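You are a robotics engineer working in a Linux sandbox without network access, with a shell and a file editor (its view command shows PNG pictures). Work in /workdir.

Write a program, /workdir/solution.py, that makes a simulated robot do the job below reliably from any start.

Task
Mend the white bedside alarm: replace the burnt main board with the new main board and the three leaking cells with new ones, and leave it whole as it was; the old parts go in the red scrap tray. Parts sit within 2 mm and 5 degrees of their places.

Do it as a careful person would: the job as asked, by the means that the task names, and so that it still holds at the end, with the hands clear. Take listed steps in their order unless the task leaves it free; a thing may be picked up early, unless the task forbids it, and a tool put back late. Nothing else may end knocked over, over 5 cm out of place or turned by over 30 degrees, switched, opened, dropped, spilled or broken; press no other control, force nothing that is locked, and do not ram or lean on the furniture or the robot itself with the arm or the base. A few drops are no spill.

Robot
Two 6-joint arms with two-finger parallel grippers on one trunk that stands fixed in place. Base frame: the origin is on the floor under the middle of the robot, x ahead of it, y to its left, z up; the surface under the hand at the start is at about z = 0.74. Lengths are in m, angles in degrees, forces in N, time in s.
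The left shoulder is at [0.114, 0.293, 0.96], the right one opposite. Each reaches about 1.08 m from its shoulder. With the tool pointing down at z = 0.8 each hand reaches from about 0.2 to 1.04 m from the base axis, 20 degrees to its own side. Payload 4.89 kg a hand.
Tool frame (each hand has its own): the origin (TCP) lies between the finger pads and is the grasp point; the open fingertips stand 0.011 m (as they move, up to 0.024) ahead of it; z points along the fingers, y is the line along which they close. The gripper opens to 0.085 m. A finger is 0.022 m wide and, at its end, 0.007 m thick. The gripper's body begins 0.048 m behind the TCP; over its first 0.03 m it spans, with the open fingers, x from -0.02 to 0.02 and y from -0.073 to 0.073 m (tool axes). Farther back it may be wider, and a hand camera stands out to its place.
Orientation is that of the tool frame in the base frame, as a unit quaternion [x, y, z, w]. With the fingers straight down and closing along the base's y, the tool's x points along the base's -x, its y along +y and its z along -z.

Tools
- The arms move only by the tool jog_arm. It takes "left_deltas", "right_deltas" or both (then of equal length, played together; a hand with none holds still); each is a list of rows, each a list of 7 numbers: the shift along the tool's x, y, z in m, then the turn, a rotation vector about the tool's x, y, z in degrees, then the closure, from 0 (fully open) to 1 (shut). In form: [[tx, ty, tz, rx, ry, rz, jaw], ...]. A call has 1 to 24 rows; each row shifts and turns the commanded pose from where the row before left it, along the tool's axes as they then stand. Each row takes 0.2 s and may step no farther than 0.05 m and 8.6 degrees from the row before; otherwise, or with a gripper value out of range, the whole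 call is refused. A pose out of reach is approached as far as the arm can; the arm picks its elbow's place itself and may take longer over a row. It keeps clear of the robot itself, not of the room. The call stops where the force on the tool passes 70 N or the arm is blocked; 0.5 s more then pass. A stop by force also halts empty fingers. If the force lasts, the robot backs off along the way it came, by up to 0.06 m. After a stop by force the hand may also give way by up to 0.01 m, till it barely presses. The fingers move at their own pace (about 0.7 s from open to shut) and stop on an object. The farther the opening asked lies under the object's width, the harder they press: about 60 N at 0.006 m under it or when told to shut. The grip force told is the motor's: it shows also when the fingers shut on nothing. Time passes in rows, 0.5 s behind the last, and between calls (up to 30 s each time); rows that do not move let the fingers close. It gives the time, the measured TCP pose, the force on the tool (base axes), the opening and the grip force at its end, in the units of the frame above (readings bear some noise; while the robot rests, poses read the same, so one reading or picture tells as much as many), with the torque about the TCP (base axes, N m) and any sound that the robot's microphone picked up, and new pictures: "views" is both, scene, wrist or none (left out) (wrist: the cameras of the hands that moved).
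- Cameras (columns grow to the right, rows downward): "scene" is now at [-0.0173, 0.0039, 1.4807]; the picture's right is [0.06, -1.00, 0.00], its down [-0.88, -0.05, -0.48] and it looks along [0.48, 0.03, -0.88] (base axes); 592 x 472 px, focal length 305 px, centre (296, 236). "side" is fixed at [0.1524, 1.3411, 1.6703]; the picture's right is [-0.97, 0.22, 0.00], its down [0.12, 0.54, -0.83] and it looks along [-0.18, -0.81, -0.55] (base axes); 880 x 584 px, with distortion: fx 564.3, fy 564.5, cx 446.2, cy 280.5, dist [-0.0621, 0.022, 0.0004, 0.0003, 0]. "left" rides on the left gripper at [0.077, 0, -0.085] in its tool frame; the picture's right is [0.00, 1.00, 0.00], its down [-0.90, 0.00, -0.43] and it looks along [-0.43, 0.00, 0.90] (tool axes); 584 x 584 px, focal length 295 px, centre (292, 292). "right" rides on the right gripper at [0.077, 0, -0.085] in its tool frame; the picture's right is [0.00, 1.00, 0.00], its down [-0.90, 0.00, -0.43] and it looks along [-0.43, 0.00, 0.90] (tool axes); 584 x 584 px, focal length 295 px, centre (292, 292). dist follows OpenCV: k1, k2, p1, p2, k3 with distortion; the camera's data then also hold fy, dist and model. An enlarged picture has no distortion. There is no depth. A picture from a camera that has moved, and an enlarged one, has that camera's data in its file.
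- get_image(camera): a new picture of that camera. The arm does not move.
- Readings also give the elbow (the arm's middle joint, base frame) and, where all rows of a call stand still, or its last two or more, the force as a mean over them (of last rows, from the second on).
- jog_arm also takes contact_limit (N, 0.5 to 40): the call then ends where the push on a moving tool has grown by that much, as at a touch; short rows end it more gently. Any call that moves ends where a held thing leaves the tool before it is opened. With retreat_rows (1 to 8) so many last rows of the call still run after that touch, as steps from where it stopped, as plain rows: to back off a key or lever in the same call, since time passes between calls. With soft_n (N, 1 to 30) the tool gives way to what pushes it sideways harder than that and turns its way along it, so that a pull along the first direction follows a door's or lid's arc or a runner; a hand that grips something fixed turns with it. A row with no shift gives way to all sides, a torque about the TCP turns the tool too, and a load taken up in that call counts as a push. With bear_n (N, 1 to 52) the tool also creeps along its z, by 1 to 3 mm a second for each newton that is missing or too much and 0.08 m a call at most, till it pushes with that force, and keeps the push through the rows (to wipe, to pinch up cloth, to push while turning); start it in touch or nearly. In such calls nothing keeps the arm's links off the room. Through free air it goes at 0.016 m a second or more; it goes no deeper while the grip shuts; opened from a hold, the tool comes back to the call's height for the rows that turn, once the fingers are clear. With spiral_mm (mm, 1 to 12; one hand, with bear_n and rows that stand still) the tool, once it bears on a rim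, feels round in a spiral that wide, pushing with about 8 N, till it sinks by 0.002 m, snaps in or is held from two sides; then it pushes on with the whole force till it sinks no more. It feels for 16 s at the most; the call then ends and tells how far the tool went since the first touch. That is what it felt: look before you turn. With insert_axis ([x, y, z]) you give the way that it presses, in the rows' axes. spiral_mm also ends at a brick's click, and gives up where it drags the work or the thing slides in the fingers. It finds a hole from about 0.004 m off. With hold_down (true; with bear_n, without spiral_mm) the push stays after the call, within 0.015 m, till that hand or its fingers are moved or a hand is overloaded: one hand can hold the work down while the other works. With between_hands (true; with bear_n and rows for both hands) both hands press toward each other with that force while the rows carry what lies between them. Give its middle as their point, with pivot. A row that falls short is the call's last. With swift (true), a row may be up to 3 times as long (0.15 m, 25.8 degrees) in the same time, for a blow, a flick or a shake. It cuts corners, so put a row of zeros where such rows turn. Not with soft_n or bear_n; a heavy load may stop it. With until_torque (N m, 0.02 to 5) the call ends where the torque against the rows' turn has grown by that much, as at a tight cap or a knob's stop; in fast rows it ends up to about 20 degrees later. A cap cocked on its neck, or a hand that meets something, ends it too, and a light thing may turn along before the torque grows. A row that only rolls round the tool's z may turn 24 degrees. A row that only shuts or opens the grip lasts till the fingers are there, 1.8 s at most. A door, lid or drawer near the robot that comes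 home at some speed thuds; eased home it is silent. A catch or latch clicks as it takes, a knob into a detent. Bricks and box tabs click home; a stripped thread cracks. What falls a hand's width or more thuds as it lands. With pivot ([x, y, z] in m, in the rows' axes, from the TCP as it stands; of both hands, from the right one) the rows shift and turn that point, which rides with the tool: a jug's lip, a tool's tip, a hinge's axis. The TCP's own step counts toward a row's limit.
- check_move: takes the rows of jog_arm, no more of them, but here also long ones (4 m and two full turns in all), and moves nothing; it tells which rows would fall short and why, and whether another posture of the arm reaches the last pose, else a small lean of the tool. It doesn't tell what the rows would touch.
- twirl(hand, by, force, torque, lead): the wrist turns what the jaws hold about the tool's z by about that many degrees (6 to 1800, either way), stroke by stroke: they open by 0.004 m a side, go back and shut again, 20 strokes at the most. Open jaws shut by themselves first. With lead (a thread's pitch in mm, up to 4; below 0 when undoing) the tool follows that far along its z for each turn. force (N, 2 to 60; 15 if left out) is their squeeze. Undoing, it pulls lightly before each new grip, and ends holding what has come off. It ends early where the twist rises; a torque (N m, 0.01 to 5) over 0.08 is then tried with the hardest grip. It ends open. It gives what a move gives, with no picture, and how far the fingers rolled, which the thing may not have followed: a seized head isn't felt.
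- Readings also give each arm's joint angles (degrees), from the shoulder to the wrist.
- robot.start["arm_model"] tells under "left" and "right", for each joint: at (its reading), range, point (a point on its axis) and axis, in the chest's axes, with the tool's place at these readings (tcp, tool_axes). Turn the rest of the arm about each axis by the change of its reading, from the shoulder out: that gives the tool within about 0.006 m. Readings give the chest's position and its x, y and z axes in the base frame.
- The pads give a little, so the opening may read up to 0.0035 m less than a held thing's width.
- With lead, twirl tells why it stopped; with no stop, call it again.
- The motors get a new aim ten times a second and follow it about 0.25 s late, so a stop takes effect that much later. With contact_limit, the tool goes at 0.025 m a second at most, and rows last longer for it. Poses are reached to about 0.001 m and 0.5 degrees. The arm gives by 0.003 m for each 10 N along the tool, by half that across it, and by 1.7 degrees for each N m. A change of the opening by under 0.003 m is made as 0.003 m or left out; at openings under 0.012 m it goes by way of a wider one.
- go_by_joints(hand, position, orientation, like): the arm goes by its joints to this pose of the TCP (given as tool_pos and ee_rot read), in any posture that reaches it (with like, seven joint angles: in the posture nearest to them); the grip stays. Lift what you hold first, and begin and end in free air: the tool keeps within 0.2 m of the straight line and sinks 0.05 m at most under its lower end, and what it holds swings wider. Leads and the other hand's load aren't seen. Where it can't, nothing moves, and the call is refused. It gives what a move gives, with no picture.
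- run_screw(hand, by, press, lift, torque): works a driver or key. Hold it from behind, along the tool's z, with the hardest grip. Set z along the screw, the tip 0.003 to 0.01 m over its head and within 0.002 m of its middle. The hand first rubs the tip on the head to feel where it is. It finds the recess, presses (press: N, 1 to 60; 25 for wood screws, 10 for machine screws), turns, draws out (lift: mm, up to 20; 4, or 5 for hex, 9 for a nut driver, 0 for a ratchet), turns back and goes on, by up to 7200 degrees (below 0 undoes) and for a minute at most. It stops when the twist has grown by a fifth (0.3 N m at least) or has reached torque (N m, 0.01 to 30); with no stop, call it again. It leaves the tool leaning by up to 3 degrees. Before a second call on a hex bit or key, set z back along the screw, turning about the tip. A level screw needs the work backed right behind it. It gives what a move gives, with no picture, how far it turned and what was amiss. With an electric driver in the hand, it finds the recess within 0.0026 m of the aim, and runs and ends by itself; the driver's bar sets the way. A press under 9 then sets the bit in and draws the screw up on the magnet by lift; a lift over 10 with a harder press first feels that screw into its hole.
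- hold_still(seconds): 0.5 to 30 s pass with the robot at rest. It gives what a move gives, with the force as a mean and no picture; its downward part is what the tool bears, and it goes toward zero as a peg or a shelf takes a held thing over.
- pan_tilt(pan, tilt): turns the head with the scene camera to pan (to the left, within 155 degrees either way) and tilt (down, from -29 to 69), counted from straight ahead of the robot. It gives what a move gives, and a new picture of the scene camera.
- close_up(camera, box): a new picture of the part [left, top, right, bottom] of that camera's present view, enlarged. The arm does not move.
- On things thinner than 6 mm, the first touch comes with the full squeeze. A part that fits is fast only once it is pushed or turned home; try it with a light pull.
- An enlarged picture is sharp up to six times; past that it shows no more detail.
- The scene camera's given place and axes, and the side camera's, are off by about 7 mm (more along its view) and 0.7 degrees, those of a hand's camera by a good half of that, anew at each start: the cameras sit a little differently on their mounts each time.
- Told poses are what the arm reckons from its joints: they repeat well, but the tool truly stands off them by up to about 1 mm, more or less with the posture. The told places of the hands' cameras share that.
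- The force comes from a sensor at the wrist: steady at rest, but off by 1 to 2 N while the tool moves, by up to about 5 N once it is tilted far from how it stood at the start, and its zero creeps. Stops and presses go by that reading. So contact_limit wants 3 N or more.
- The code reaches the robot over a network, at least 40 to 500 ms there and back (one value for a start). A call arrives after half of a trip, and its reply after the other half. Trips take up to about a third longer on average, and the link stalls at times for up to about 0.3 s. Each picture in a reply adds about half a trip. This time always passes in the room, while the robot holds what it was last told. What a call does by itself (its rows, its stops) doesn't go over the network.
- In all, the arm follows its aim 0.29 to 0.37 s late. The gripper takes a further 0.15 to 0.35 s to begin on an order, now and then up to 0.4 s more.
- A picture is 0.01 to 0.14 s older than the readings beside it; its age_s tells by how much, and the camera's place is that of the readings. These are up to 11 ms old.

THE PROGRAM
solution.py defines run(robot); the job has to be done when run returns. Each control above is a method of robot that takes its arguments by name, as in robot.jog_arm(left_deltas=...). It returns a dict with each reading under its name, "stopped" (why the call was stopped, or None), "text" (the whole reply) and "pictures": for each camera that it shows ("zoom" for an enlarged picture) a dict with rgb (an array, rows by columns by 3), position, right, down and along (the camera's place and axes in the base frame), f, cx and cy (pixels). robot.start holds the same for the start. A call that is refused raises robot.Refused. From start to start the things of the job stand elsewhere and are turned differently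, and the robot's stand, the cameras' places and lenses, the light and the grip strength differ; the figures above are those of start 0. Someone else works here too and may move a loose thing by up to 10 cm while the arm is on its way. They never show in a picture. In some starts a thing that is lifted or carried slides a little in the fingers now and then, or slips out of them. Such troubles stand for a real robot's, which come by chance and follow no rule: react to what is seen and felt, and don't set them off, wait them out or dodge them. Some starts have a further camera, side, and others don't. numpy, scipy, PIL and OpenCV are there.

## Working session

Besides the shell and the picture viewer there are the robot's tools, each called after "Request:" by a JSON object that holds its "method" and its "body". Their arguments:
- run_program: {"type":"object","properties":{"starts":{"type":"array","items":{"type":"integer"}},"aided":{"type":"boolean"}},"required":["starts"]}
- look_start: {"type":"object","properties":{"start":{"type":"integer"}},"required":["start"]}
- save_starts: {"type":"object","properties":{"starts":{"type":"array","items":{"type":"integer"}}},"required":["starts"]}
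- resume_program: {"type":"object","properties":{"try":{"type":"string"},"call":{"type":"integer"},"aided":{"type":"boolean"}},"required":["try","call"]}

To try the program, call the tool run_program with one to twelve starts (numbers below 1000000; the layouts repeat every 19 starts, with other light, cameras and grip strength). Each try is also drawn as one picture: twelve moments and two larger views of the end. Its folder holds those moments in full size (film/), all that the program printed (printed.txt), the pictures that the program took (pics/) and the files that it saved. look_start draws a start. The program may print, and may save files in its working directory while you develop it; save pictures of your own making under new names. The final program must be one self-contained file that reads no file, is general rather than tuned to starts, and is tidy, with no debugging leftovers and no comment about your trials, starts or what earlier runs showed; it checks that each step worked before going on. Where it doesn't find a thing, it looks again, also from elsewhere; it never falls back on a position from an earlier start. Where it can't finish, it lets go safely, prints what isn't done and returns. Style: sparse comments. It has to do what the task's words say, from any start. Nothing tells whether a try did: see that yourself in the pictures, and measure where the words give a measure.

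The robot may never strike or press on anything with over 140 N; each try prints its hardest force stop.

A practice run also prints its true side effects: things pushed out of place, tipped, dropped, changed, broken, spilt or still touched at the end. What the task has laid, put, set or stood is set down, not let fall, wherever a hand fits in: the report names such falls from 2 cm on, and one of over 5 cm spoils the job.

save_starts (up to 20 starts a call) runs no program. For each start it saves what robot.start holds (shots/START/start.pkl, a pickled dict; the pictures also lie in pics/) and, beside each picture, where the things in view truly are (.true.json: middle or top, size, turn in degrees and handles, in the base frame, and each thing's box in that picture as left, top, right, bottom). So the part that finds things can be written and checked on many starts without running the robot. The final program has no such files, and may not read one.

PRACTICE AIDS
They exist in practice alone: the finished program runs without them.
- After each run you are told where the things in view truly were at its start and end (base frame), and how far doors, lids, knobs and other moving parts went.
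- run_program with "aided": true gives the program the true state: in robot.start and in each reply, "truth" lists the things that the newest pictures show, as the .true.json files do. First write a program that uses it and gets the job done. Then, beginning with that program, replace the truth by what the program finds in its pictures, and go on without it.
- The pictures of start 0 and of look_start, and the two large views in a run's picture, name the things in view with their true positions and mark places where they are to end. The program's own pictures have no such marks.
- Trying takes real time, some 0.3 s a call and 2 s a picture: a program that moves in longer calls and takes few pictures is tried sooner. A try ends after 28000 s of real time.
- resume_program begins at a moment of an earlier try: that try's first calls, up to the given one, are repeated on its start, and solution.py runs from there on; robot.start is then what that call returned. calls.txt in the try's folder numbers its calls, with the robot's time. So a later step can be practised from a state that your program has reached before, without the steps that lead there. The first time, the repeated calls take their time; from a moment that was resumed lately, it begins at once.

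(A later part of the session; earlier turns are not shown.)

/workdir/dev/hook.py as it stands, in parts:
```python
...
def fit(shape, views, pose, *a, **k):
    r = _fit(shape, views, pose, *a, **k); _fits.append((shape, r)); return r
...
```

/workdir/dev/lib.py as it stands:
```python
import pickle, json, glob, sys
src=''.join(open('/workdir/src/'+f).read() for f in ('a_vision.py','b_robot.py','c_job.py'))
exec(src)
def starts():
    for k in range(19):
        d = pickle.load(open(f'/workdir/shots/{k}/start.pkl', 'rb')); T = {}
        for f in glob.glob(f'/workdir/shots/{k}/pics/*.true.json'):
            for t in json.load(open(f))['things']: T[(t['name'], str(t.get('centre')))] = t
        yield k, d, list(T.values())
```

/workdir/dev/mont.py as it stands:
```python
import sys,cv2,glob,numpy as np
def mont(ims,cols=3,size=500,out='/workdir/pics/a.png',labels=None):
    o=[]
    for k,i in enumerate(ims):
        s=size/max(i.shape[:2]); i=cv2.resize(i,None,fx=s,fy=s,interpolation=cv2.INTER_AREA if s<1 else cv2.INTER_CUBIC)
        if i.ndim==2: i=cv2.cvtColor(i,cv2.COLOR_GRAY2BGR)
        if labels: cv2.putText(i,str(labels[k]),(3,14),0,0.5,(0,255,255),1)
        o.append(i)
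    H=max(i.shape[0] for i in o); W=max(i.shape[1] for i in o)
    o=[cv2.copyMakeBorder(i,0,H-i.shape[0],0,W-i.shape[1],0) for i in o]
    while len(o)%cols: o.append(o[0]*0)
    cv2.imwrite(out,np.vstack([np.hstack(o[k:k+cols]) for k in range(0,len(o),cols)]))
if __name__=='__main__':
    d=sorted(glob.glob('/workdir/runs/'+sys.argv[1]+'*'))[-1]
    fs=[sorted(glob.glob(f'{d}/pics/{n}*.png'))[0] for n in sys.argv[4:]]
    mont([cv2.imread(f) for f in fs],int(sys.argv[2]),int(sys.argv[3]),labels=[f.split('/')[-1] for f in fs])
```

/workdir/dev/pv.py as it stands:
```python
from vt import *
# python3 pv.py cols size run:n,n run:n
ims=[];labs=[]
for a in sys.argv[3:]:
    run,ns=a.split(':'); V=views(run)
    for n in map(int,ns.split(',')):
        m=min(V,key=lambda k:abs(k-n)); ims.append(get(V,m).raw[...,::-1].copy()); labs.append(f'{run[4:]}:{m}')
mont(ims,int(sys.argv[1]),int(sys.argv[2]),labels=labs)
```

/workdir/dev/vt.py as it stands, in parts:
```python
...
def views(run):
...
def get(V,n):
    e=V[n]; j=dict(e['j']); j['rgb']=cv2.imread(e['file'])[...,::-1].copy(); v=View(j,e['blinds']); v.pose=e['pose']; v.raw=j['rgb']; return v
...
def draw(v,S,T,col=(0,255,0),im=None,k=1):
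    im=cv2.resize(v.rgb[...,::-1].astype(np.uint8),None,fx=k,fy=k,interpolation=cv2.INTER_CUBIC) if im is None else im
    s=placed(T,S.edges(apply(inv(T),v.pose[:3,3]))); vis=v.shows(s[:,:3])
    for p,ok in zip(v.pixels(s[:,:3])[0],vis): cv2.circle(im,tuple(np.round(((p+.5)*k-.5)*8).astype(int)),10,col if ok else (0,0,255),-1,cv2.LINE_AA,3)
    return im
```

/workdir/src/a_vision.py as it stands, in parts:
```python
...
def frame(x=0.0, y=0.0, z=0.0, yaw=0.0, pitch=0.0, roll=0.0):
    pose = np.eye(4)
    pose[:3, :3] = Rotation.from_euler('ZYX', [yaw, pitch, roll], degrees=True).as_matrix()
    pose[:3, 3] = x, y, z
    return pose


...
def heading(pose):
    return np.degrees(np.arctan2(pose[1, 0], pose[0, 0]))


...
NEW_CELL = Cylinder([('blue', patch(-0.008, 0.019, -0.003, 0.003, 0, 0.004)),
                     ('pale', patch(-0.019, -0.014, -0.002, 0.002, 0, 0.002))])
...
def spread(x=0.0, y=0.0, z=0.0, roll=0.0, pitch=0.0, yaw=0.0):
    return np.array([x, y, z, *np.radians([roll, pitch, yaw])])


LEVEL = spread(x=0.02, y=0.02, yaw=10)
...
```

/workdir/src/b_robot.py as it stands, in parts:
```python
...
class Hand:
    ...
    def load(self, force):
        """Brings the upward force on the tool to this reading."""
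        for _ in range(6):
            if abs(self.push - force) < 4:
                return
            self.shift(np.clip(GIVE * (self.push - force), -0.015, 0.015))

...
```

```bash
cd /workdir/dev; cat vt.py; python3 - <<'EOF'
from vt import *
import pickle
V=views('042_start47')
ks=sorted(V); print([k for k in ks if 268<=k<=300])
for k in ks[-6:]:
    print(k,[(t['centre'],t['yaw'],t['tilt']) for t in V[k][6] if t['name']=='new cell'])
EOF
python3 pv.py 4 400 042_start47:271,273,280,353; grep -h "measure_loose" ../runs/03[12]_*/log.txt ../runs/042_*/log.txt -B1 | grep -A1 "NEW_CELL" | grep "fit NEW" | awk '{p=$9; sub(/p/,"",p); sub(/\)/,"",p); if (p+0>2||p+0<-2) print $9,$10,$NF}' | tr '\n' ';'
```

```text
import sys,json,glob,pickle
from lib import *
from mont import mont
def rundir(run): return sorted(glob.glob(f'/workdir/runs/{run}*'))[0]
def pic(run,n):
    f=sorted(glob.glob(f'{rundir(run)}/pics/{int(n):03d}_*.png'))[0]
    j=json.load(open(f[:-4]+'.json')); j['rgb']=cv2.imread(f)[...,::-1].copy(); return j
def views(run):
    d=rundir(run); V=pickle.load(open(d+'/views.pkl','rb')); fs=[f for f in sorted(glob.glob(d+'/pics/*.json')) if '000_' not in f and 'true' not in f]; out={}; i=0
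    for n,name,pose,blinds,hp,held,truth in V:
        while i<len(fs):
            j=json.load(open(fs[i])); i+=1
            if norm(np.array(j['position'])-pose[:3,3])<0.02: break
        else: break
        out[n]=dict(file=fs[i-1][:-5]+'.png',j=j,pose=pose,blinds=blinds,hand=hp,held=held,truth=truth)
    return out
def get(V,n):
    e=V[n]; j=dict(e['j']); j['rgb']=cv2.imread(e['file'])[...,::-1].copy(); v=View(j,e['blinds']); v.pose=e['pose']; v.raw=j['rgb']; return v
def ortho(v,T,z,x0,x1,y0,y1,res):
    X,Y=np.meshgrid(np.arange(x0,x1,res),np.arange(y1,y0,-res))
    return v.sample(v.pixels(apply(T,np.dstack([X,Y,X*0+z])))[0])
def ruled(v,T,z,x0,x1,y0,y1,res,g=0.01):
    im=ortho(v,T,z,x0,x1,y0,y1,res)[...,::-1].astype(np.uint8).copy()
    for x in np.arange(np.ceil(x0/g)*g,x1,g):
        c=int(round((x-x0)/res)); cv2.line(im,(c,0),(c,12),(0,0,255),1); cv2.putText(im,str(round(x*1e3)),(c+2,22),0,.35,(0,0,255))
        for y in np.arange(np.ceil(y0/g)*g,y1,g): cv2.circle(im,(c,int(round((y1-y)/res))),1,(255,0,255),-1)
    for y in np.arange(np.ceil(y0/g)*g,y1,g):
        r=int(round((y1-y)/res)); cv2.line(im,(0,r),(12,r),(0,0,255),1); cv2.putText(im,str(round(y*1e3)),(14,r+4),0,.35,(0,0,255))
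    return im
def draw(v,S,T,col=(0,255,0),im=None,k=1):
    im=cv2.resize(v.rgb[...,::-1].astype(np.uint8),None,fx=k,fy=k,interpolation=cv2.INTER_CUBIC) if im is None else im
    s=placed(T,S.edges(apply(inv(T),v.pose[:3,3]))); vis=v.shows(s[:,:3])
    for p,ok in zip(v.pixels(s[:,:3])[0],vis): cv2.circle(im,tuple(np.round(((p+.5)*k-.5)*8).astype(int)),10,col if ok else (0,0,255),-1,cv2.LINE_AA,3)
    return im
[271, 273, 279, 280, 295, 297, 299]
p-20.4) 1.00/0.58 23;p-24.3) 0.95/0.47 24;p2.3) 1.00/0.92 0;p-24.3) 0.98/0.43 24;p-2.2) 0.98/0.98 1;p2.6) 1.00/0.92 1;p-23.8) 0.99/0.55 25;p4.9) 0.86/0.71 0;p-22.1) 0.99/0.63 22;Traceback (most recent call last):
  File "<stdin>", line 6, in <module>
KeyError: 6
```

View /workdir/pics/a.png

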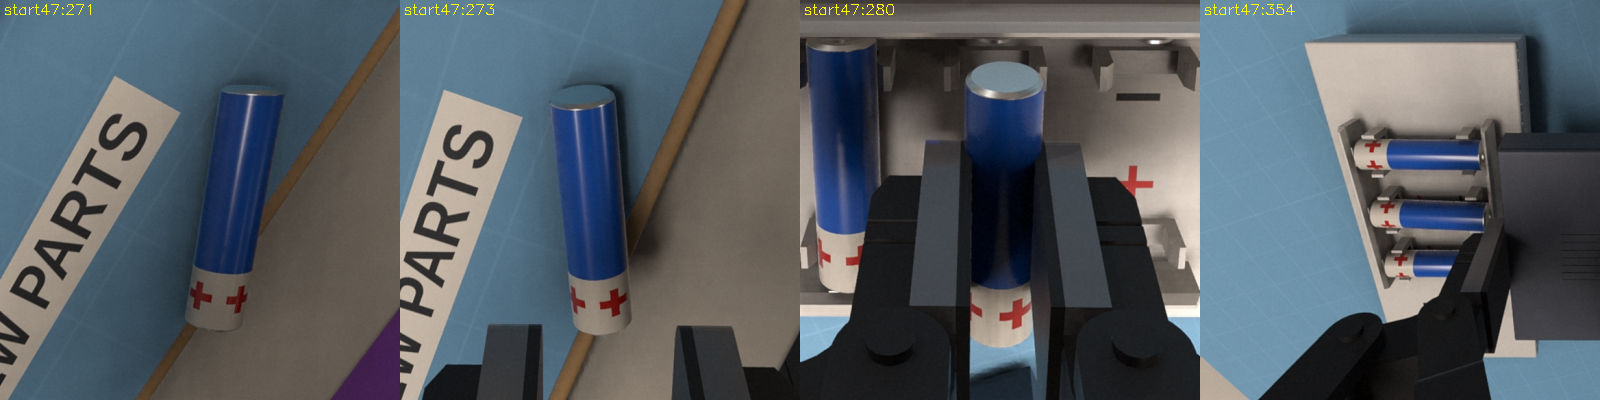

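```bash
cd /workdir/dev; python3 - <<'EOF'
from vt import *
V=views('042_start47')
ks=sorted(V)
for k in ks[-9:]:
    print(k,[(t['centre'],t['yaw'],t['tilt']) for t in V[k]['truth'] if t['name']=='new cell'])
vs=[get(V,271),get(V,273)]
def P(T): return '(%.4f %.4f %.4f y%.1f p%.1f)' % (*T[:3, 3], heading(T), -np.degrees(np.arcsin(T[2,0])))
LC=spread(0.01, 0.01, 0.01, 0, 15, 10)
for z in (0.7545,0.7559,0.757):
  for p in (0,5,-5):
    g=frame(0.2653,-0.2192,z,-68.1,p); r=fit(NEW_CELL,vs,g,LC); print(z,p,P(r[0]),'%.2f'%r[1])
r=fit(NEW_CELL,vs,frame(0.2653,-0.2192,0.7559,-68.1),LEVEL+spread(z=0.002),reach=0.001); print(P(r[0]),r[1])
print([(t['centre'],t['yaw'],t['tilt']) for t in V[273]['truth'] if t['name']=='new cell'])
mont([draw(v,NEW_CELL,r[0]) for v in vs],2,500)
EOF
for d in ../runs/042_*; do python3 - $d <<'EOF'
import sys,pickle
V=pickle.load(open(sys.argv[1]+'/views.pkl','rb'))
for v in V[::-1]:
    c=[t for t in v[6] if t['name']=='new cell' and t['centre'][2]>0.78]
    if len(c)==3: print(sys.argv[1][-7:],[(t['centre'][2],t['yaw'],t['tilt']) for t in c],[(t['name'][:9],t['yaw'],t['tilt']) for t in v[6] if t['name'] in('new main board','clock back shell','clock front case','battery bay lid')]); break
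EOF
done
```

```text
328 [([0.376, 0.021, 0.785], -110.0, 4), ([0.293, -0.067, 0.756], -20.0, 0), ([0.368, -0.001, 0.784], -111.0, 1)]
335 [([0.376, 0.021, 0.785], -110.0, 4), ([0.385, 0.045, 0.8], -110.0, 2), ([0.368, -0.001, 0.784], -111.0, 1)]
336 [([0.376, 0.021, 0.785], -110.0, 4), ([0.385, 0.045, 0.8], -110.0, 2), ([0.368, -0.001, 0.784], -111.0, 1)]
347 [([0.375, 0.019, 0.785], -110.0, 4), ([0.384, 0.042, 0.784], -110.0, 2), ([0.367, -0.003, 0.784], -110.0, 1)]
349 [([0.375, 0.019, 0.785], -110.0, 4), ([0.384, 0.042, 0.784], -110.0, 2), ([0.367, -0.003, 0.784], -110.0, 1)]
354 [([0.375, 0.019, 0.785], -110.0, 4), ([0.384, 0.042, 0.784], -110.0, 2), ([0.367, -0.003, 0.784], -110.0, 1)]
356 [([0.375, 0.019, 0.785], -110.0, 4), ([0.384, 0.042, 0.784], -110.0, 2), ([0.367, -0.003, 0.784], -110.0, 1)]
370 [([0.376, 0.02, 0.785], -110.0, 1), ([0.384, 0.043, 0.784], -110.0, 2), ([0.367, -0.003, 0.784], -111.0, 0)]
372 [([0.376, 0.02, 0.785], -110.0, 1), ([0.384, 0.043, 0.784], -110.0, 2), ([0.367, -0.003, 0.784], -111.0, 0)]
0.7545 0 (0.2663 -0.2198 0.7577 y-65.7 p0.6) 0.82
0.7545 5 (0.2663 -0.2198 0.7577 y-65.8 p0.7) 0.82
0.7545 -5 (0.2663 -0.2198 0.7577 y-65.7 p0.6) 0.82
0.7559 0 (0.2663 -0.2198 0.7577 y-65.7 p0.7) 0.82
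0.7559 5 (0.2663 -0.2198 0.7577 y-65.8 p0.7) 0.82
0.7559 -5 (0.2663 -0.2198 0.7577 y-65.7 p0.6) 0.82
0.757 0 (0.2663 -0.2198 0.7577 y-65.7 p0.6) 0.82
0.757 5 (0.2663 -0.2198 0.7577 y-65.8 p0.7) 0.82
0.757 -5 (0.2663 -0.2198 0.7577 y-65.7 p0.6) 0.82
(0.2663 -0.2198 0.7576 y-65.6 p-0.0) 0.9010416666666667
[([0.266, -0.219, 0.756], 25.0, 0), ([0.248, -0.114, 0.753], 98.0, 22), ([0.368, 0.0, 0.784], -110.0, 1)]
start38 [(0.784, -77.0, 1), (0.784, -76.0, 1), (0.784, -77.0, 0)] [('clock fro', -77.0, 0), ('new main ', -76.0, 0), ('clock bac', -76.0, 0), ('battery b', -76.0, 0)]
start39 [(0.784, -134.0, 3), (0.785, 47.0, 179), (0.784, -134.0, 0)] [('clock fro', -134.0, 0), ('new main ', -134.0, 0), ('clock bac', -134.0, 0), ('battery b', -134.0, 0)]
start40 [(0.784, -54.0, 1), (0.785, -55.0, 3), (0.784, -55.0, 0)] [('clock fro', -55.0, 0), ('new main ', -55.0, 0), ('clock bac', -55.0, 0), ('battery b', -55.0, 0)]
start41 [(0.784, -129.0, 23), (0.784, -129.0, 0), (0.784, -128.0, 30)] [('clock fro', -128.0, 0), ('new main ', -128.0, 0), ('clock bac', -129.0, 0), ('battery b', -129.0, 0)]
start42 [(0.785, -101.0, 2), (0.785, -101.0, 0), (0.784, -101.0, 1)] [('clock fro', -101.0, 0), ('new main ', -100.0, 0), ('clock bac', -101.0, 0), ('battery b', -101.0, 0)]
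start43 [(0.784, -95.0, 1), (0.784, -95.0, 3), (0.784, 85.0, 151)] [('clock fro', -95.0, 0), ('new main ', -95.0, 0), ('clock bac', -95.0, 0), ('battery b', -95.0, 0)]
start44 [(0.785, -105.0, 1), (0.784, -105.0, 2), (0.784, -105.0, 1)] [('clock fro', -105.0, 0), ('new main ', -105.0, 0), ('clock bac', -105.0, 0), ('battery b', -105.0, 0)]
start45 [(0.785, -71.0, 1), (0.785, -71.0, 3), (0.785, -71.0, 1)] [('clock fro', -71.0, 0), ('new main ', -71.0, 0), ('clock bac', -71.0, 0), ('battery b', -72.0, 0)]
start46 [(0.785, -67.0, 0), (0.784, -67.0, 0), (0.784, -67.0, 0)] [('clock fro', -67.0, 0), ('new main ', -67.0, 0), ('clock bac', -67.0, 0), ('battery b', -67.0, 0)]
start47 [(0.785, -110.0, 1), (0.784, -110.0, 2), (0.784, -111.0, 0)] [('clock fro', -110.0, 0), ('new main ', -110.0, 0), ('clock bac', -110.0, 0), ('battery b', -110.0, 0)]
```

View /workdir/pics/a.png

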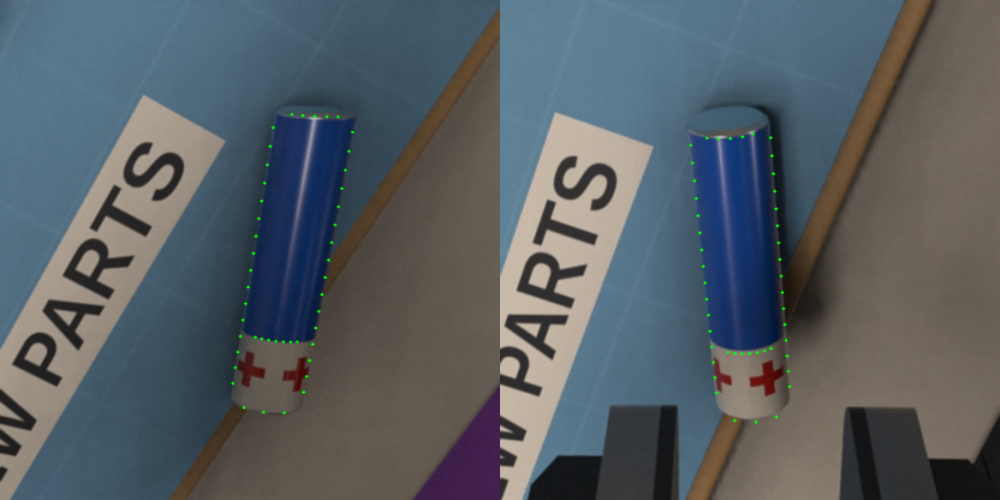

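```bash
cd /workdir && wc -l src/*.py && cat src/c_job.py | sed -n 1,420p
```

```text
  448 src/a_vision.py
  249 src/b_robot.py
  882 src/c_job.py
 1579 total


# The job

class Grip:
    """A way to take a part: the tool's pose in the part's frame and the widths."""

    def __init__(self, pose, width, opening):
        self.pose, self.width, self.opening = pose, width, opening


class Part:
    """A thing on the table.

    seat: its pose in the clock; rest: height of its origin over what it lies on; carry: that
    height when it is carried; room: the half length and width that it and the fingers need.
    """

    def __init__(self, name, shape, grips=(), seat=None, rest=0.0, carry=0.036, room=(0.04, 0.04)):
        self.name, self.shape, self.grips, self.seat = name, shape, grips, seat
        self.rest, self.carry, self.room = rest, carry, room
        self.pose = self.width = None
        self.loose = self.fitted = False

    def outline(self, margin=0.0):
        box = self.shape.box + np.array([[-1], [1]]) * [margin, margin, 0]
        return apply(self.pose, lattice(*box.T))


def grips_across(z, width, opening, places):
    return [Grip(grip_at(x, 0, z, width), width, opening) for x in places]


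CELL_GRIPS = (grips_across(-0.0043, 0.0105, 0.017, [0])
              + [Grip(grip_at(0, y, -0.004, 0.0445, yaw=90), 0.0445, 0.053) for y in (0.0075, -0.0075)]
              + grips_across(-0.0043, 0.0105, 0.015, [0.016, -0.016, 0.026, -0.026])
              + [Grip(frame(yaw=yaw) @ grip_at(0.006 * s, 0, -0.0043, width, lean=20 * s, along=0.011 * s),
                      width, width + 0.007) for yaw, width in ((0, 0.0105), (90, 0.0445)) for s in (1, -1)])
BOARD_GRIPS = grips_across(-0.0035, 0.034, 0.043, [0, 0.01, -0.01])
# A board that lies flat is too thin to be taken by its edges.
BUZZER_GRIPS = [Grip(BUZZER @ grip_at(x, 0, -0.0055, 0.012), 0.012, 0.019) for x in (-0.003, -0.007)]
LID_GRIPS = grips_across(0.004, 0.055, 0.07, [0, 0.02, -0.02])
SHELL_GRIPS = grips_across(0.0062, 0.07, WIDE, [0, 0.03, -0.03])
CLOCK_GRIPS = grips_across(0.004, 0.07, WIDE, [0.044, -0.044])

# While the left hand holds the grille end, the right one leans away from it.
CELL_PULL = Grip(frame(roll=-10) @ CELL_GRIPS[0].pose, 0.0105, 0.016)
BOARD_PULL = Grip(grip_at(0.003, 0, -0.002, 0.034, lean=12), 0.034, 0.042)
SHELL_PULL = Grip(grip_at(-0.052, 0, 0.005, 0.07, lean=24, along=0.011), 0.07, WIDE)
HOLD = grip_at(-0.053, 0, 0.013, 0.07, lean=-60)
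# Case and shell are flush: only a corner of the fingertips can take the case alone, and the
# other corner then juts out under it. So the clock is lifted for that, and set down upright.
PINCH, UPRIGHT_PINCH = (grip_at(-0.0675, 0, 0.006, 0.07, lean=lean, along=0.011) for lean in (-55, -10))
PINCH_LIFT = 0.019
LEFT_HAND_ROOM = np.array([[[-0.135, -0.085], [-0.03, 0.085]], [[-0.205, -0.045], [-0.135, 0.045]]])
HOLD_FORCE, PULL_LIMIT, PUSH_LIMIT = 30, 50, 56

LYING = spread(0.01, 0.01, 0.01, 15, 15, 10)
LYING_CELL = spread(0.01, 0.01, 0.01, 0, 15, 10)
SLIDE = 0.0022
TRAY_FLOOR, BOARD_STAND = 0.004, 0.008
WORK_AREA = 0.5, 0, 0.75
MOUNT_ERROR = spread(0.005, 0.005, 0.005, 0.6, 0.6, 0.6)
MATCH, CELL_MATCH, GOOD_FIT, SURE_FIT = 0.25, 0.33, 0.6, 0.7


class Repair:
    def __init__(self, robot):
        self.link = Link(robot)
        self.left = Hand(self.link, 'left', frame(0.42, 0.58, 1.05, 180) @ POINTING_DOWN)
        self.right = Hand(self.link, 'right', frame(0.42, -0.33, 1.05, 180) @ POINTING_DOWN)
        self.floor = 0.74 + MAT_THICKNESS
        self.clock = Part('clock', CLOSED_CLOCK, CLOCK_GRIPS, carry=0.005, room=(0.085, 0.055))
        self.tray = Part('scrap tray', TRAY)
        self.lid = Part('lid', LID, LID_GRIPS, LID_SEAT, carry=0.044, room=(0.05, 0.055))
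        self.shell = Part('back shell', SHELL, SHELL_GRIPS, SHELL_SEAT, room=(0.09, 0.06))
        self.old_board = Part('burnt board', OLD_BOARD, BOARD_GRIPS, BOARD_SEAT, rest=0.002)
        self.new_board = Part('new board', NEW_BOARD, BOARD_GRIPS, BOARD_SEAT, rest=0.002)
        self.old_cells, self.new_cells = (
            [Part(f'{age} cell {n}', shape, CELL_GRIPS, seat, Cylinder.RADIUS, 0.0495)
             for n, seat in enumerate(CELL_SEATS, 1)]
            for age, shape in (('old', OLD_CELL), ('new', NEW_CELL)))
        self.parts = [self.clock, self.tray, self.lid, self.shell, self.old_board,
                      self.new_board, *self.old_cells, *self.new_cells]
        for part in (self.lid, self.shell, self.old_board, *self.old_cells):
            part.fitted = True
        self.mat = self.scene = self.obstacles = None
        self.scene_mount = self.clock_moved = np.eye(4)
        self.lookalikes = []
        self.left_at_clock, self.left_zero, self.hold_needed = False, 0.0, True
        self.scrapped = {}

    # Moving about

    def travel(self, hand, goal):
        """Lifts the hand clear, then takes it straight to a pose."""
        if hand.part:
            short = self.floor + hand.part.carry - (hand.pose @ hand.held)[2, 3]
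        else:
            short = self.floor + 0.075 - hand.pose[2, 3]
        if short > 0.002:
            hand.move(raised(hand.pose, short), 0.015)
        hand.move(hand.arm.within_roll(goal))

    def over(self, goal):
        """The pose from which an empty hand looks at a grip and goes down to it."""
        return at_height(goal, max(goal[2, 3] + 0.055, self.floor + 0.078))

    def carrying(self, hand, pose):
        """The hand's pose that has its part over this pose, at carrying height."""
        return at_height(pose, self.floor + hand.part.carry) @ inv(hand.held)

    def left_away(self):
        left = self.left
        if self.left_at_clock and left.push > self.left_zero:
            left.load(self.left_zero + 2)
        self.left_at_clock = False
        left.set_opening(WIDE)
        self.travel(left, left.rest)

    def right_aside(self):
        hand = self.right
        goal = frame(self.mat[0, 3], min(self.clock.pose[1, 3], self.mat[1, 3]) - 0.3,
                     self.floor + 0.13, heading(self.clock.pose))
        if hand.pose[1, 3] > goal[1, 3] + 0.02:
            self.travel(hand, self.carrying(hand, goal) if hand.part else goal @ POINTING_DOWN)

    def make_way_for(self, hand):
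        if hand is self.right:
            self.left_away()
        elif self.right.part:
            self.right_aside()
        else:
            self.travel(self.right, self.right.rest)

    def can_grip(self, hand, pose, margin=0):
        return hand.arm.reaches(pose, margin) and hand.arm.reaches(self.over(pose), margin)

    # Finding things

    def others(self, part):
        return [other for other in self.parts if other.loose and other is not part]

    def scene_views(self, centre, size):
        """Enlarged pictures of the head camera that cover a stretch of the table."""
        views, count = [], int(np.ceil(size[1] / 0.36))
        behind = [(self.mat, np.array([[-1, 0.22, -0.02], [1, 0.5, 0.5]]))]
        for n in range(count):
            ys = centre[1] + size[1] * (np.array([n, n + 1]) / count - 0.5)
            corners = lattice(centre[0] + np.array([-0.5, 0.5]) * size[0], ys, [self.floor])
            picture = self.link.close_up('scene', self.scene.window(corners))
            views.append(View(picture, behind).remounted(self.scene_mount))
        return views

    def match(self, part, views, guess, radius, heights):
        """Takes the best match in these pictures as the part's pose, if it is good enough."""
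        taken = [(other.pose, 1.1 * other.shape.box) for other in self.others(part)
                 if other.grips is part.grips or {other, part} == {self.clock, self.shell}]
        taken += [(self.clock.pose @ other.seat, 1.1 * other.shape.box) for other in self.parts
                  if other.fitted and other.shape is part.shape]
        taken += [(self.tray.pose @ pose, 1.2 * other.shape.box) for other, pose in self.scrapped.items()
                  if other.shape is part.shape]
        views = [view.without(taken + self.lookalikes) for view in views]
        turn = 90 if part in (self.clock, self.tray, self.lid) and part.loose else 180
        pose, score = max((search(part.shape, views, at_height(guess, self.floor + z), radius, turn)
                           for z in heights), key=lambda found: found[1])
        found = score > (CELL_MATCH if part.grips is CELL_GRIPS else MATCH)
        if found:
            part.pose, part.loose = pose, True
        return found

    def survey(self):
        self.scene_mount = np.eye(4)
        for hand in (self.right, self.left):
            self.travel(hand, hand.rest)
        for pan, tilt in ((0, 58), (20, 50), (-20, 50)):
            self.scene = View(self.link.call('pan_tilt', pan=pan, tilt=tilt)['pictures']['scene'])
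            self.mat, score = search(MAT, [self.scene], frame(0.5, 0.1, self.floor, -90), 0.3, 60)
            if score > 0.15:
                break
        else:
            raise Trouble('the work mat is not to be seen')
        views = self.scene_views(self.mat[:2, 3], (0.48, 1.04))
        for part, z in ((self.clock, 0), (self.tray, 0), (self.new_board, BOARD_STAND),
                        *((cell, 0.003) for cell in self.new_cells)):
            if not self.match(part, views, self.mat, 0.5 if part in self.new_cells else 0.36, [z]):
                part.pose = self.mat
                self.find(self.right, part, 2)
        self.calibrate(self.right)
        seen = search(CLOSED_CLOCK, views, self.clock.pose, 0.05, 6)[0]
        error = frame(*(self.clock.pose - seen)[:2, 3])
        self.scene_mount = inv(self.scene.pose) @ error @ self.scene.pose
        self.scene = self.scene.remounted(self.scene_mount)
        self.mat = at_height(error @ self.mat, self.floor)
        for part in self.others(self.clock):
            part.pose = error @ part.pose
        self.map_obstacles([view.remounted(self.scene_mount) for view in views])
        self.make_way_for(self.left)
        self.calibrate(self.left)
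        self.left_away()

    def map_obstacles(self, views):
        """Notes where something other than the clock, the tray and the cells stands on the mat."""
        xs, ys = (self.mat[i, 3] + np.arange(-0.4, 0.4, 0.002) for i in (0, 1))
        points = np.dstack([*np.meshgrid(xs, ys, indexing='ij'), np.full((len(xs), len(ys)), self.floor)])
        covered = Plan(views, xs, ys, self.floor).obstacles() & (depth(self.mat, MAT.box, points) > 0.02)
        known = [(part.pose, part.shape.box + np.array([[-1], [1]]) * [0.02, 0.02, 0.003])
                 for part in (self.clock, self.tray, *self.new_cells)]
        covered &= np.any([view.without(known).shows(points) for view in views], 0)
        self.obstacles = points[::2, ::2][covered[::2, ::2]]

    def find(self, hand, part, effort):
        """Looks for a part that is not where it was; the more effort, the farther off it begins."""
        heights = [part.rest]
        if part not in (self.clock, self.tray):
            heights = part.rest + np.array([0, -MAT_THICKNESS, 0.01, 0.028])
        last = levelled(part.pose)

        def seen_from(place, radius):
            if not hand.part:
                above = frame(*place[:2, 3], self.floor + 0.2, heading(hand.pose)) @ POINTING_DOWN
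                self.travel(hand, hand.arm.within_reach(above))
            return self.match(part, [hand.photo()], frame(*place[:2, 3], 0, heading(last)), radius, heights)

        if effort == 0 and self.match(part, [hand.photo()], last, 0.13, heights):
            return
        self.make_way_for(hand)
        if effort <= 1 and seen_from(last, 0.2):
            return
        if hand.part:
            self.right_aside()
        else:
            self.travel(hand, hand.rest)
        if effort <= 2:
            views = self.scene_views(self.mat[:2, 3], (0.48, 1.04))
            middle = frame(*self.mat[:3, 3], heading(last))
            if self.match(part, views, last, 0.15, heights) or self.match(part, views, middle, 0.5, heights[:1]):
                return
        if not any(seen_from(self.mat @ frame(x, -0.03), 0.22) for x in (0.35, 0.1, -0.15)):
            raise Trouble(f'the {part.name} is not to be found')

    def spot(self, hand, part):
        """Measures a part that is near its last pose; gives the picture if it is there."""
        view = hand.photo(part.outline(0.014))
        if self.left_at_clock and hand is self.right:
            view = view.without(self.left.blinds())
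        near = (0.015, 10) if part in (self.clock, self.tray) else (0.018, 30)
        pose, score = search(part.shape, [view], levelled(part.pose), *near)
        found = score > MATCH
        if part is self.clock:
            rims = ((0, 0), (0.0016, 0), (-0.0016, 0), (0, 0.0016), (0, -0.0016))
            guesses = [guess @ frame(*rim) for guess in (pose, part.pose) for rim in rims]
            pose, share = best_fit(part.shape, [view], guesses, reach=0.0012)
            found = score > MATCH / 2 and share > SURE_FIT
        if not found:
            return None
        part.pose = pose
        return view

    def locate(self, hand, part, standpoint):
        """Looks at a part from a standpoint that goes with its pose, until the two agree."""
        effort = 0
        for _ in range(8):
            before = part.pose
            self.travel(hand, hand.arm.within_reach(standpoint(before)))
            view = self.spot(hand, part)
            if view is None:
                self.find(hand, part, effort)
                effort += 1
            elif apart(levelled(before), part.pose)[0] < 0.012 and apart(before, part.pose)[1] < 40:
                return view
        raise Trouble(f'the {part.name} cannot be made out')

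    def calibrate(self, hand):
        """Feels the clock's height and works out from four pictures how the camera sits."""
        clock = self.clock

        def standpoint(turn, x, y, height):
            upright = frame(*clock.pose[:2, 3], self.floor + height, 180)
            upright = upright @ frame(yaw=turn - hand.arm.roll(upright @ POINTING_DOWN))
            return hand.arm.within_reach(upright @ frame(-x, -y) @ POINTING_DOWN)

        for effort in range(4):
            self.travel(hand, standpoint(0, 0.03, 0, 0.2))
            if not self.match(clock, [hand.photo(clock.outline(0.04))], clock.pose, 0.04, [0]):
                self.find(hand, clock, effort)
                continue
            hand.set_opening(0.016)
            top = clock.pose @ LID_SEAT @ grip_at(0, 0, 0.015, 0.016)
            top = at_height(frame(*top[:2, 3], 0, heading(hand.pose)) @ POINTING_DOWN, top[2, 3])
            self.travel(hand, raised(top, 0.025))
            error = hand.lower(raised(top, -0.012)) - 0.012
            self.travel(hand, raised(top, 0.04))
            hand.set_opening(WIDE)
            if abs(error) > 0.01:
                continue
            if hand is self.right:
                self.floor += error
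                clock.pose = at_height(clock.pose, self.floor)
            else:
                hand.bias -= error
            views = []
            for stand in ((75, 0.03, 0, 0.14), (0, 0.05, -0.06, 0.22),
                          (0, 0.02, 0.05, 0.11), (-75, 0.03, 0, 0.14)):
                self.travel(hand, standpoint(*stand))
                views.append(hand.photo(clock.outline(0.015)))
            outline = Shape((0.15, 0.07, 0.041), [rectangle(0.15, 0.07, 0.026),
                                                  rectangle(0.075, 0.055, 0.041, 0.014)], ())
            pose, _, rough = fit(outline, views, clock.pose, LEVEL, MOUNT_ERROR, reach=0.012)
            views = [view.remounted(rough) for view in views]
            pose, share, fine = fit(CLOSED_CLOCK, views, pose, LEVEL, MOUNT_ERROR, reach=0.001)
            if share > 0.8:
                clock.pose, hand.mount = pose, hand.mount @ rough @ fine
                return
        raise Trouble(f'the {hand.name} camera cannot be calibrated')

    # Room on the mat

    def clutter(self, part, pose, room):
        """How much is in the way of a part at this pose; 1 or more if it cannot lie there."""
        ground = apply(pose, patch(-room[0], room[0], -room[1], room[1], step=0.007))
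        taken = np.zeros(len(ground), bool)
        for other in self.others(part):
            taken |= depth(other.pose, other.shape.box, ground) > -0.006
        covered = np.sum(depth(pose, np.array([[-1], [1]]) * room, self.obstacles) > 0)
        overhang = int(depth(self.mat, MAT.box, apply(pose, lattice(*part.shape.box.T))).min() < 0.004)
        return overhang + taken.any() + taken.mean() + min(covered / 6, 1) + covered / 500

    def free_place(self, hand, part, shunned=(), reserved=()):
        """A bare place on the mat, in the right hand's reach and out of the left hand's way."""
        kept = [(self.clock.pose, box) for box in LEFT_HAND_ROOM if self.hold_needed] + list(reserved)
        footprint = patch(*part.shape.box[:, 0], *part.shape.box[:, 1], step=0.01)
        yaws = [heading(self.clock.pose), *(heading(self.mat) + np.array([0, 25, -25, -55, -90]))]
        costs = []
        for x, y, _ in patch(-0.28, 0.28, -0.125, 0.125, step=0.018):
            for yaw in yaws:
                pose = frame(*apply(self.mat, [x, y, part.rest]), yaw)
                if any(apart(pose, place)[0] < 0.04 for place in shunned):
                    continue
                in_way = max([-0.02] + [depth(*room, apply(pose, footprint)).max() for room in kept])
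                stretch = max(0, norm(pose[:2, 3] - self.right.arm.points[0, :2]) - 0.8)
                cost = (20 * self.clutter(part, pose, part.room) + (50 * in_way + 1) ** 2 + 3 * stretch
                        + apart(pose, part.pose)[0] + 0.001 * abs(wrap(yaw - yaws[0])))
                costs.append((cost, pose))
        for _, pose in sorted(costs, key=lambda entry: entry[0]):
            grip = inv(hand.held) if hand.part is part else part.grips[0].pose
            if self.can_grip(hand, pose @ grip, 4) and self.can_grip(self.right, pose @ part.grips[0].pose, 4):
                return pose
        raise Trouble(f'there is no place for the {part.name}')

    def reachable(self, pose, margin):
        """Whether the hands reach the clock at this pose, with a margin at the elbows."""
        cells = [pose @ seat @ CELL_GRIPS[0].pose for seat in CELL_SEATS[::2]]
        if not all(self.can_grip(self.right, grip, margin) for grip in cells):
            return False
        wrist = apply(inv(self.mat) @ pose @ HOLD, [0, 0, -0.3])
        return not self.hold_needed or (wrist[1] < 0.3 - 0.005 * margin and all(
            self.left.arm.reaches(pose @ grip, margin) for grip in (HOLD, PINCH)))

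    def hemmed_in(self, pose):
        """How far things stand into the left hand's room if the clock lies at this pose."""
        if not self.hold_needed:
            return 0.0
        ground = apply(pose, np.vstack([patch(*box.T.ravel(), step=0.01) for box in LEFT_HAND_ROOM]))
        return max(depth(other.pose, other.shape.box, ground).max() for other in self.others(self.clock))

    def make_room(self, margin=-2):
        """Turns or shifts the clock a little if a hand cannot get at it."""
        clock, start = self.clock, self.clock.pose
        if self.reachable(start, margin) and self.hemmed_in(start) < 0.012:
            return
        moves = lattice(np.arange(-4, 5) * 0.025, np.arange(-4, 5) * 0.025, np.arange(-6, 7) * 8.0)
        for x, y, turn in sorted(moves, key=lambda move: np.hypot(*move[:2]) + abs(move[2]) / 700):
            halfway, goal = (start @ frame(t * x, t * y, 0, t * turn) for t in (0.5, 1))
            if (self.clutter(clock, halfway, (0.07, 0.03)) < 1 and self.clutter(clock, goal, clock.room) < 1
                    and self.hemmed_in(goal) < 0.003 and self.reachable(goal, 4)):
                return self.move_clock(goal)
        if not self.reachable(start, -2):
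            raise Trouble('the hands have no room at the clock')

    def move_clock(self, pose):
        clock, start = self.clock, self.clock.pose
        in_reach = all(self.can_grip(self.right, at @ clock.grips[0].pose, 4) for at in (start, pose))
        self.transfer(self.right if in_reach and not self.right.part else self.left, clock, lambda shunned: pose)
        self.clock_moved = self.clock_moved @ inv(start) @ pose

    # Taking and putting

    def take(self, hand, part, pose, grip, slack):
        """Goes down to a grip and shuts the fingers; False if something is in the way."""
        goal = hand.arm.within_roll(pose)
        hand.set_opening(grip.opening)
        self.travel(hand, self.over(goal))
        gap = hand.lower(goal)
        if gap < slack:
            hand.settle(raised(goal, gap + 0.0007 if gap else 0))
            if hand.squeeze(grip.width):
                held = inv(hand.pose) @ part.pose
                held[1, 3] = inv(grip.pose)[1, 3]
                hand.part, hand.held, part.width, part.loose = part, held, grip.width, False
                return True
            hand.set_opening(grip.opening)
        self.travel(hand, self.over(goal))
        return False

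    def fit_lying(self, shape, guess, views):
        """Fits a part that may lie high or aslant; if it is nearly flat, it is taken as flat."""
        sight = guess[:3, 3] - views[0].pose[:3, 3]
        free = LYING_CELL if isinstance(shape, Cylinder) else LYING
        guesses = [frame(*sight * rise / sight[2]) @ guess @ frame(pitch=pitch)
                   for rise in (0, -0.006, 0.006, -0.012, 0.012) for pitch in (0, -22, 22)]
        pose, share = best_fit(shape, views, guesses, free)
        if apart(pose, levelled(pose))[1] < 3:
            pose = fit(shape, views, levelled(pose), LEVEL + spread(z=0.002), reach=0.001)[0]
            grounds = [-MAT_THICKNESS, 0] + [BOARD_STAND] * (shape is NEW_BOARD)
            for z in self.floor - shape.box[0, 2] + np.array(grounds):
                if abs(pose[2, 3] - z) < 0.003:
                    pose = fit(shape, views, at_height(pose, z), LEVEL + spread(z=0.0002), reach=0.0015)[0]
        return pose, share
```

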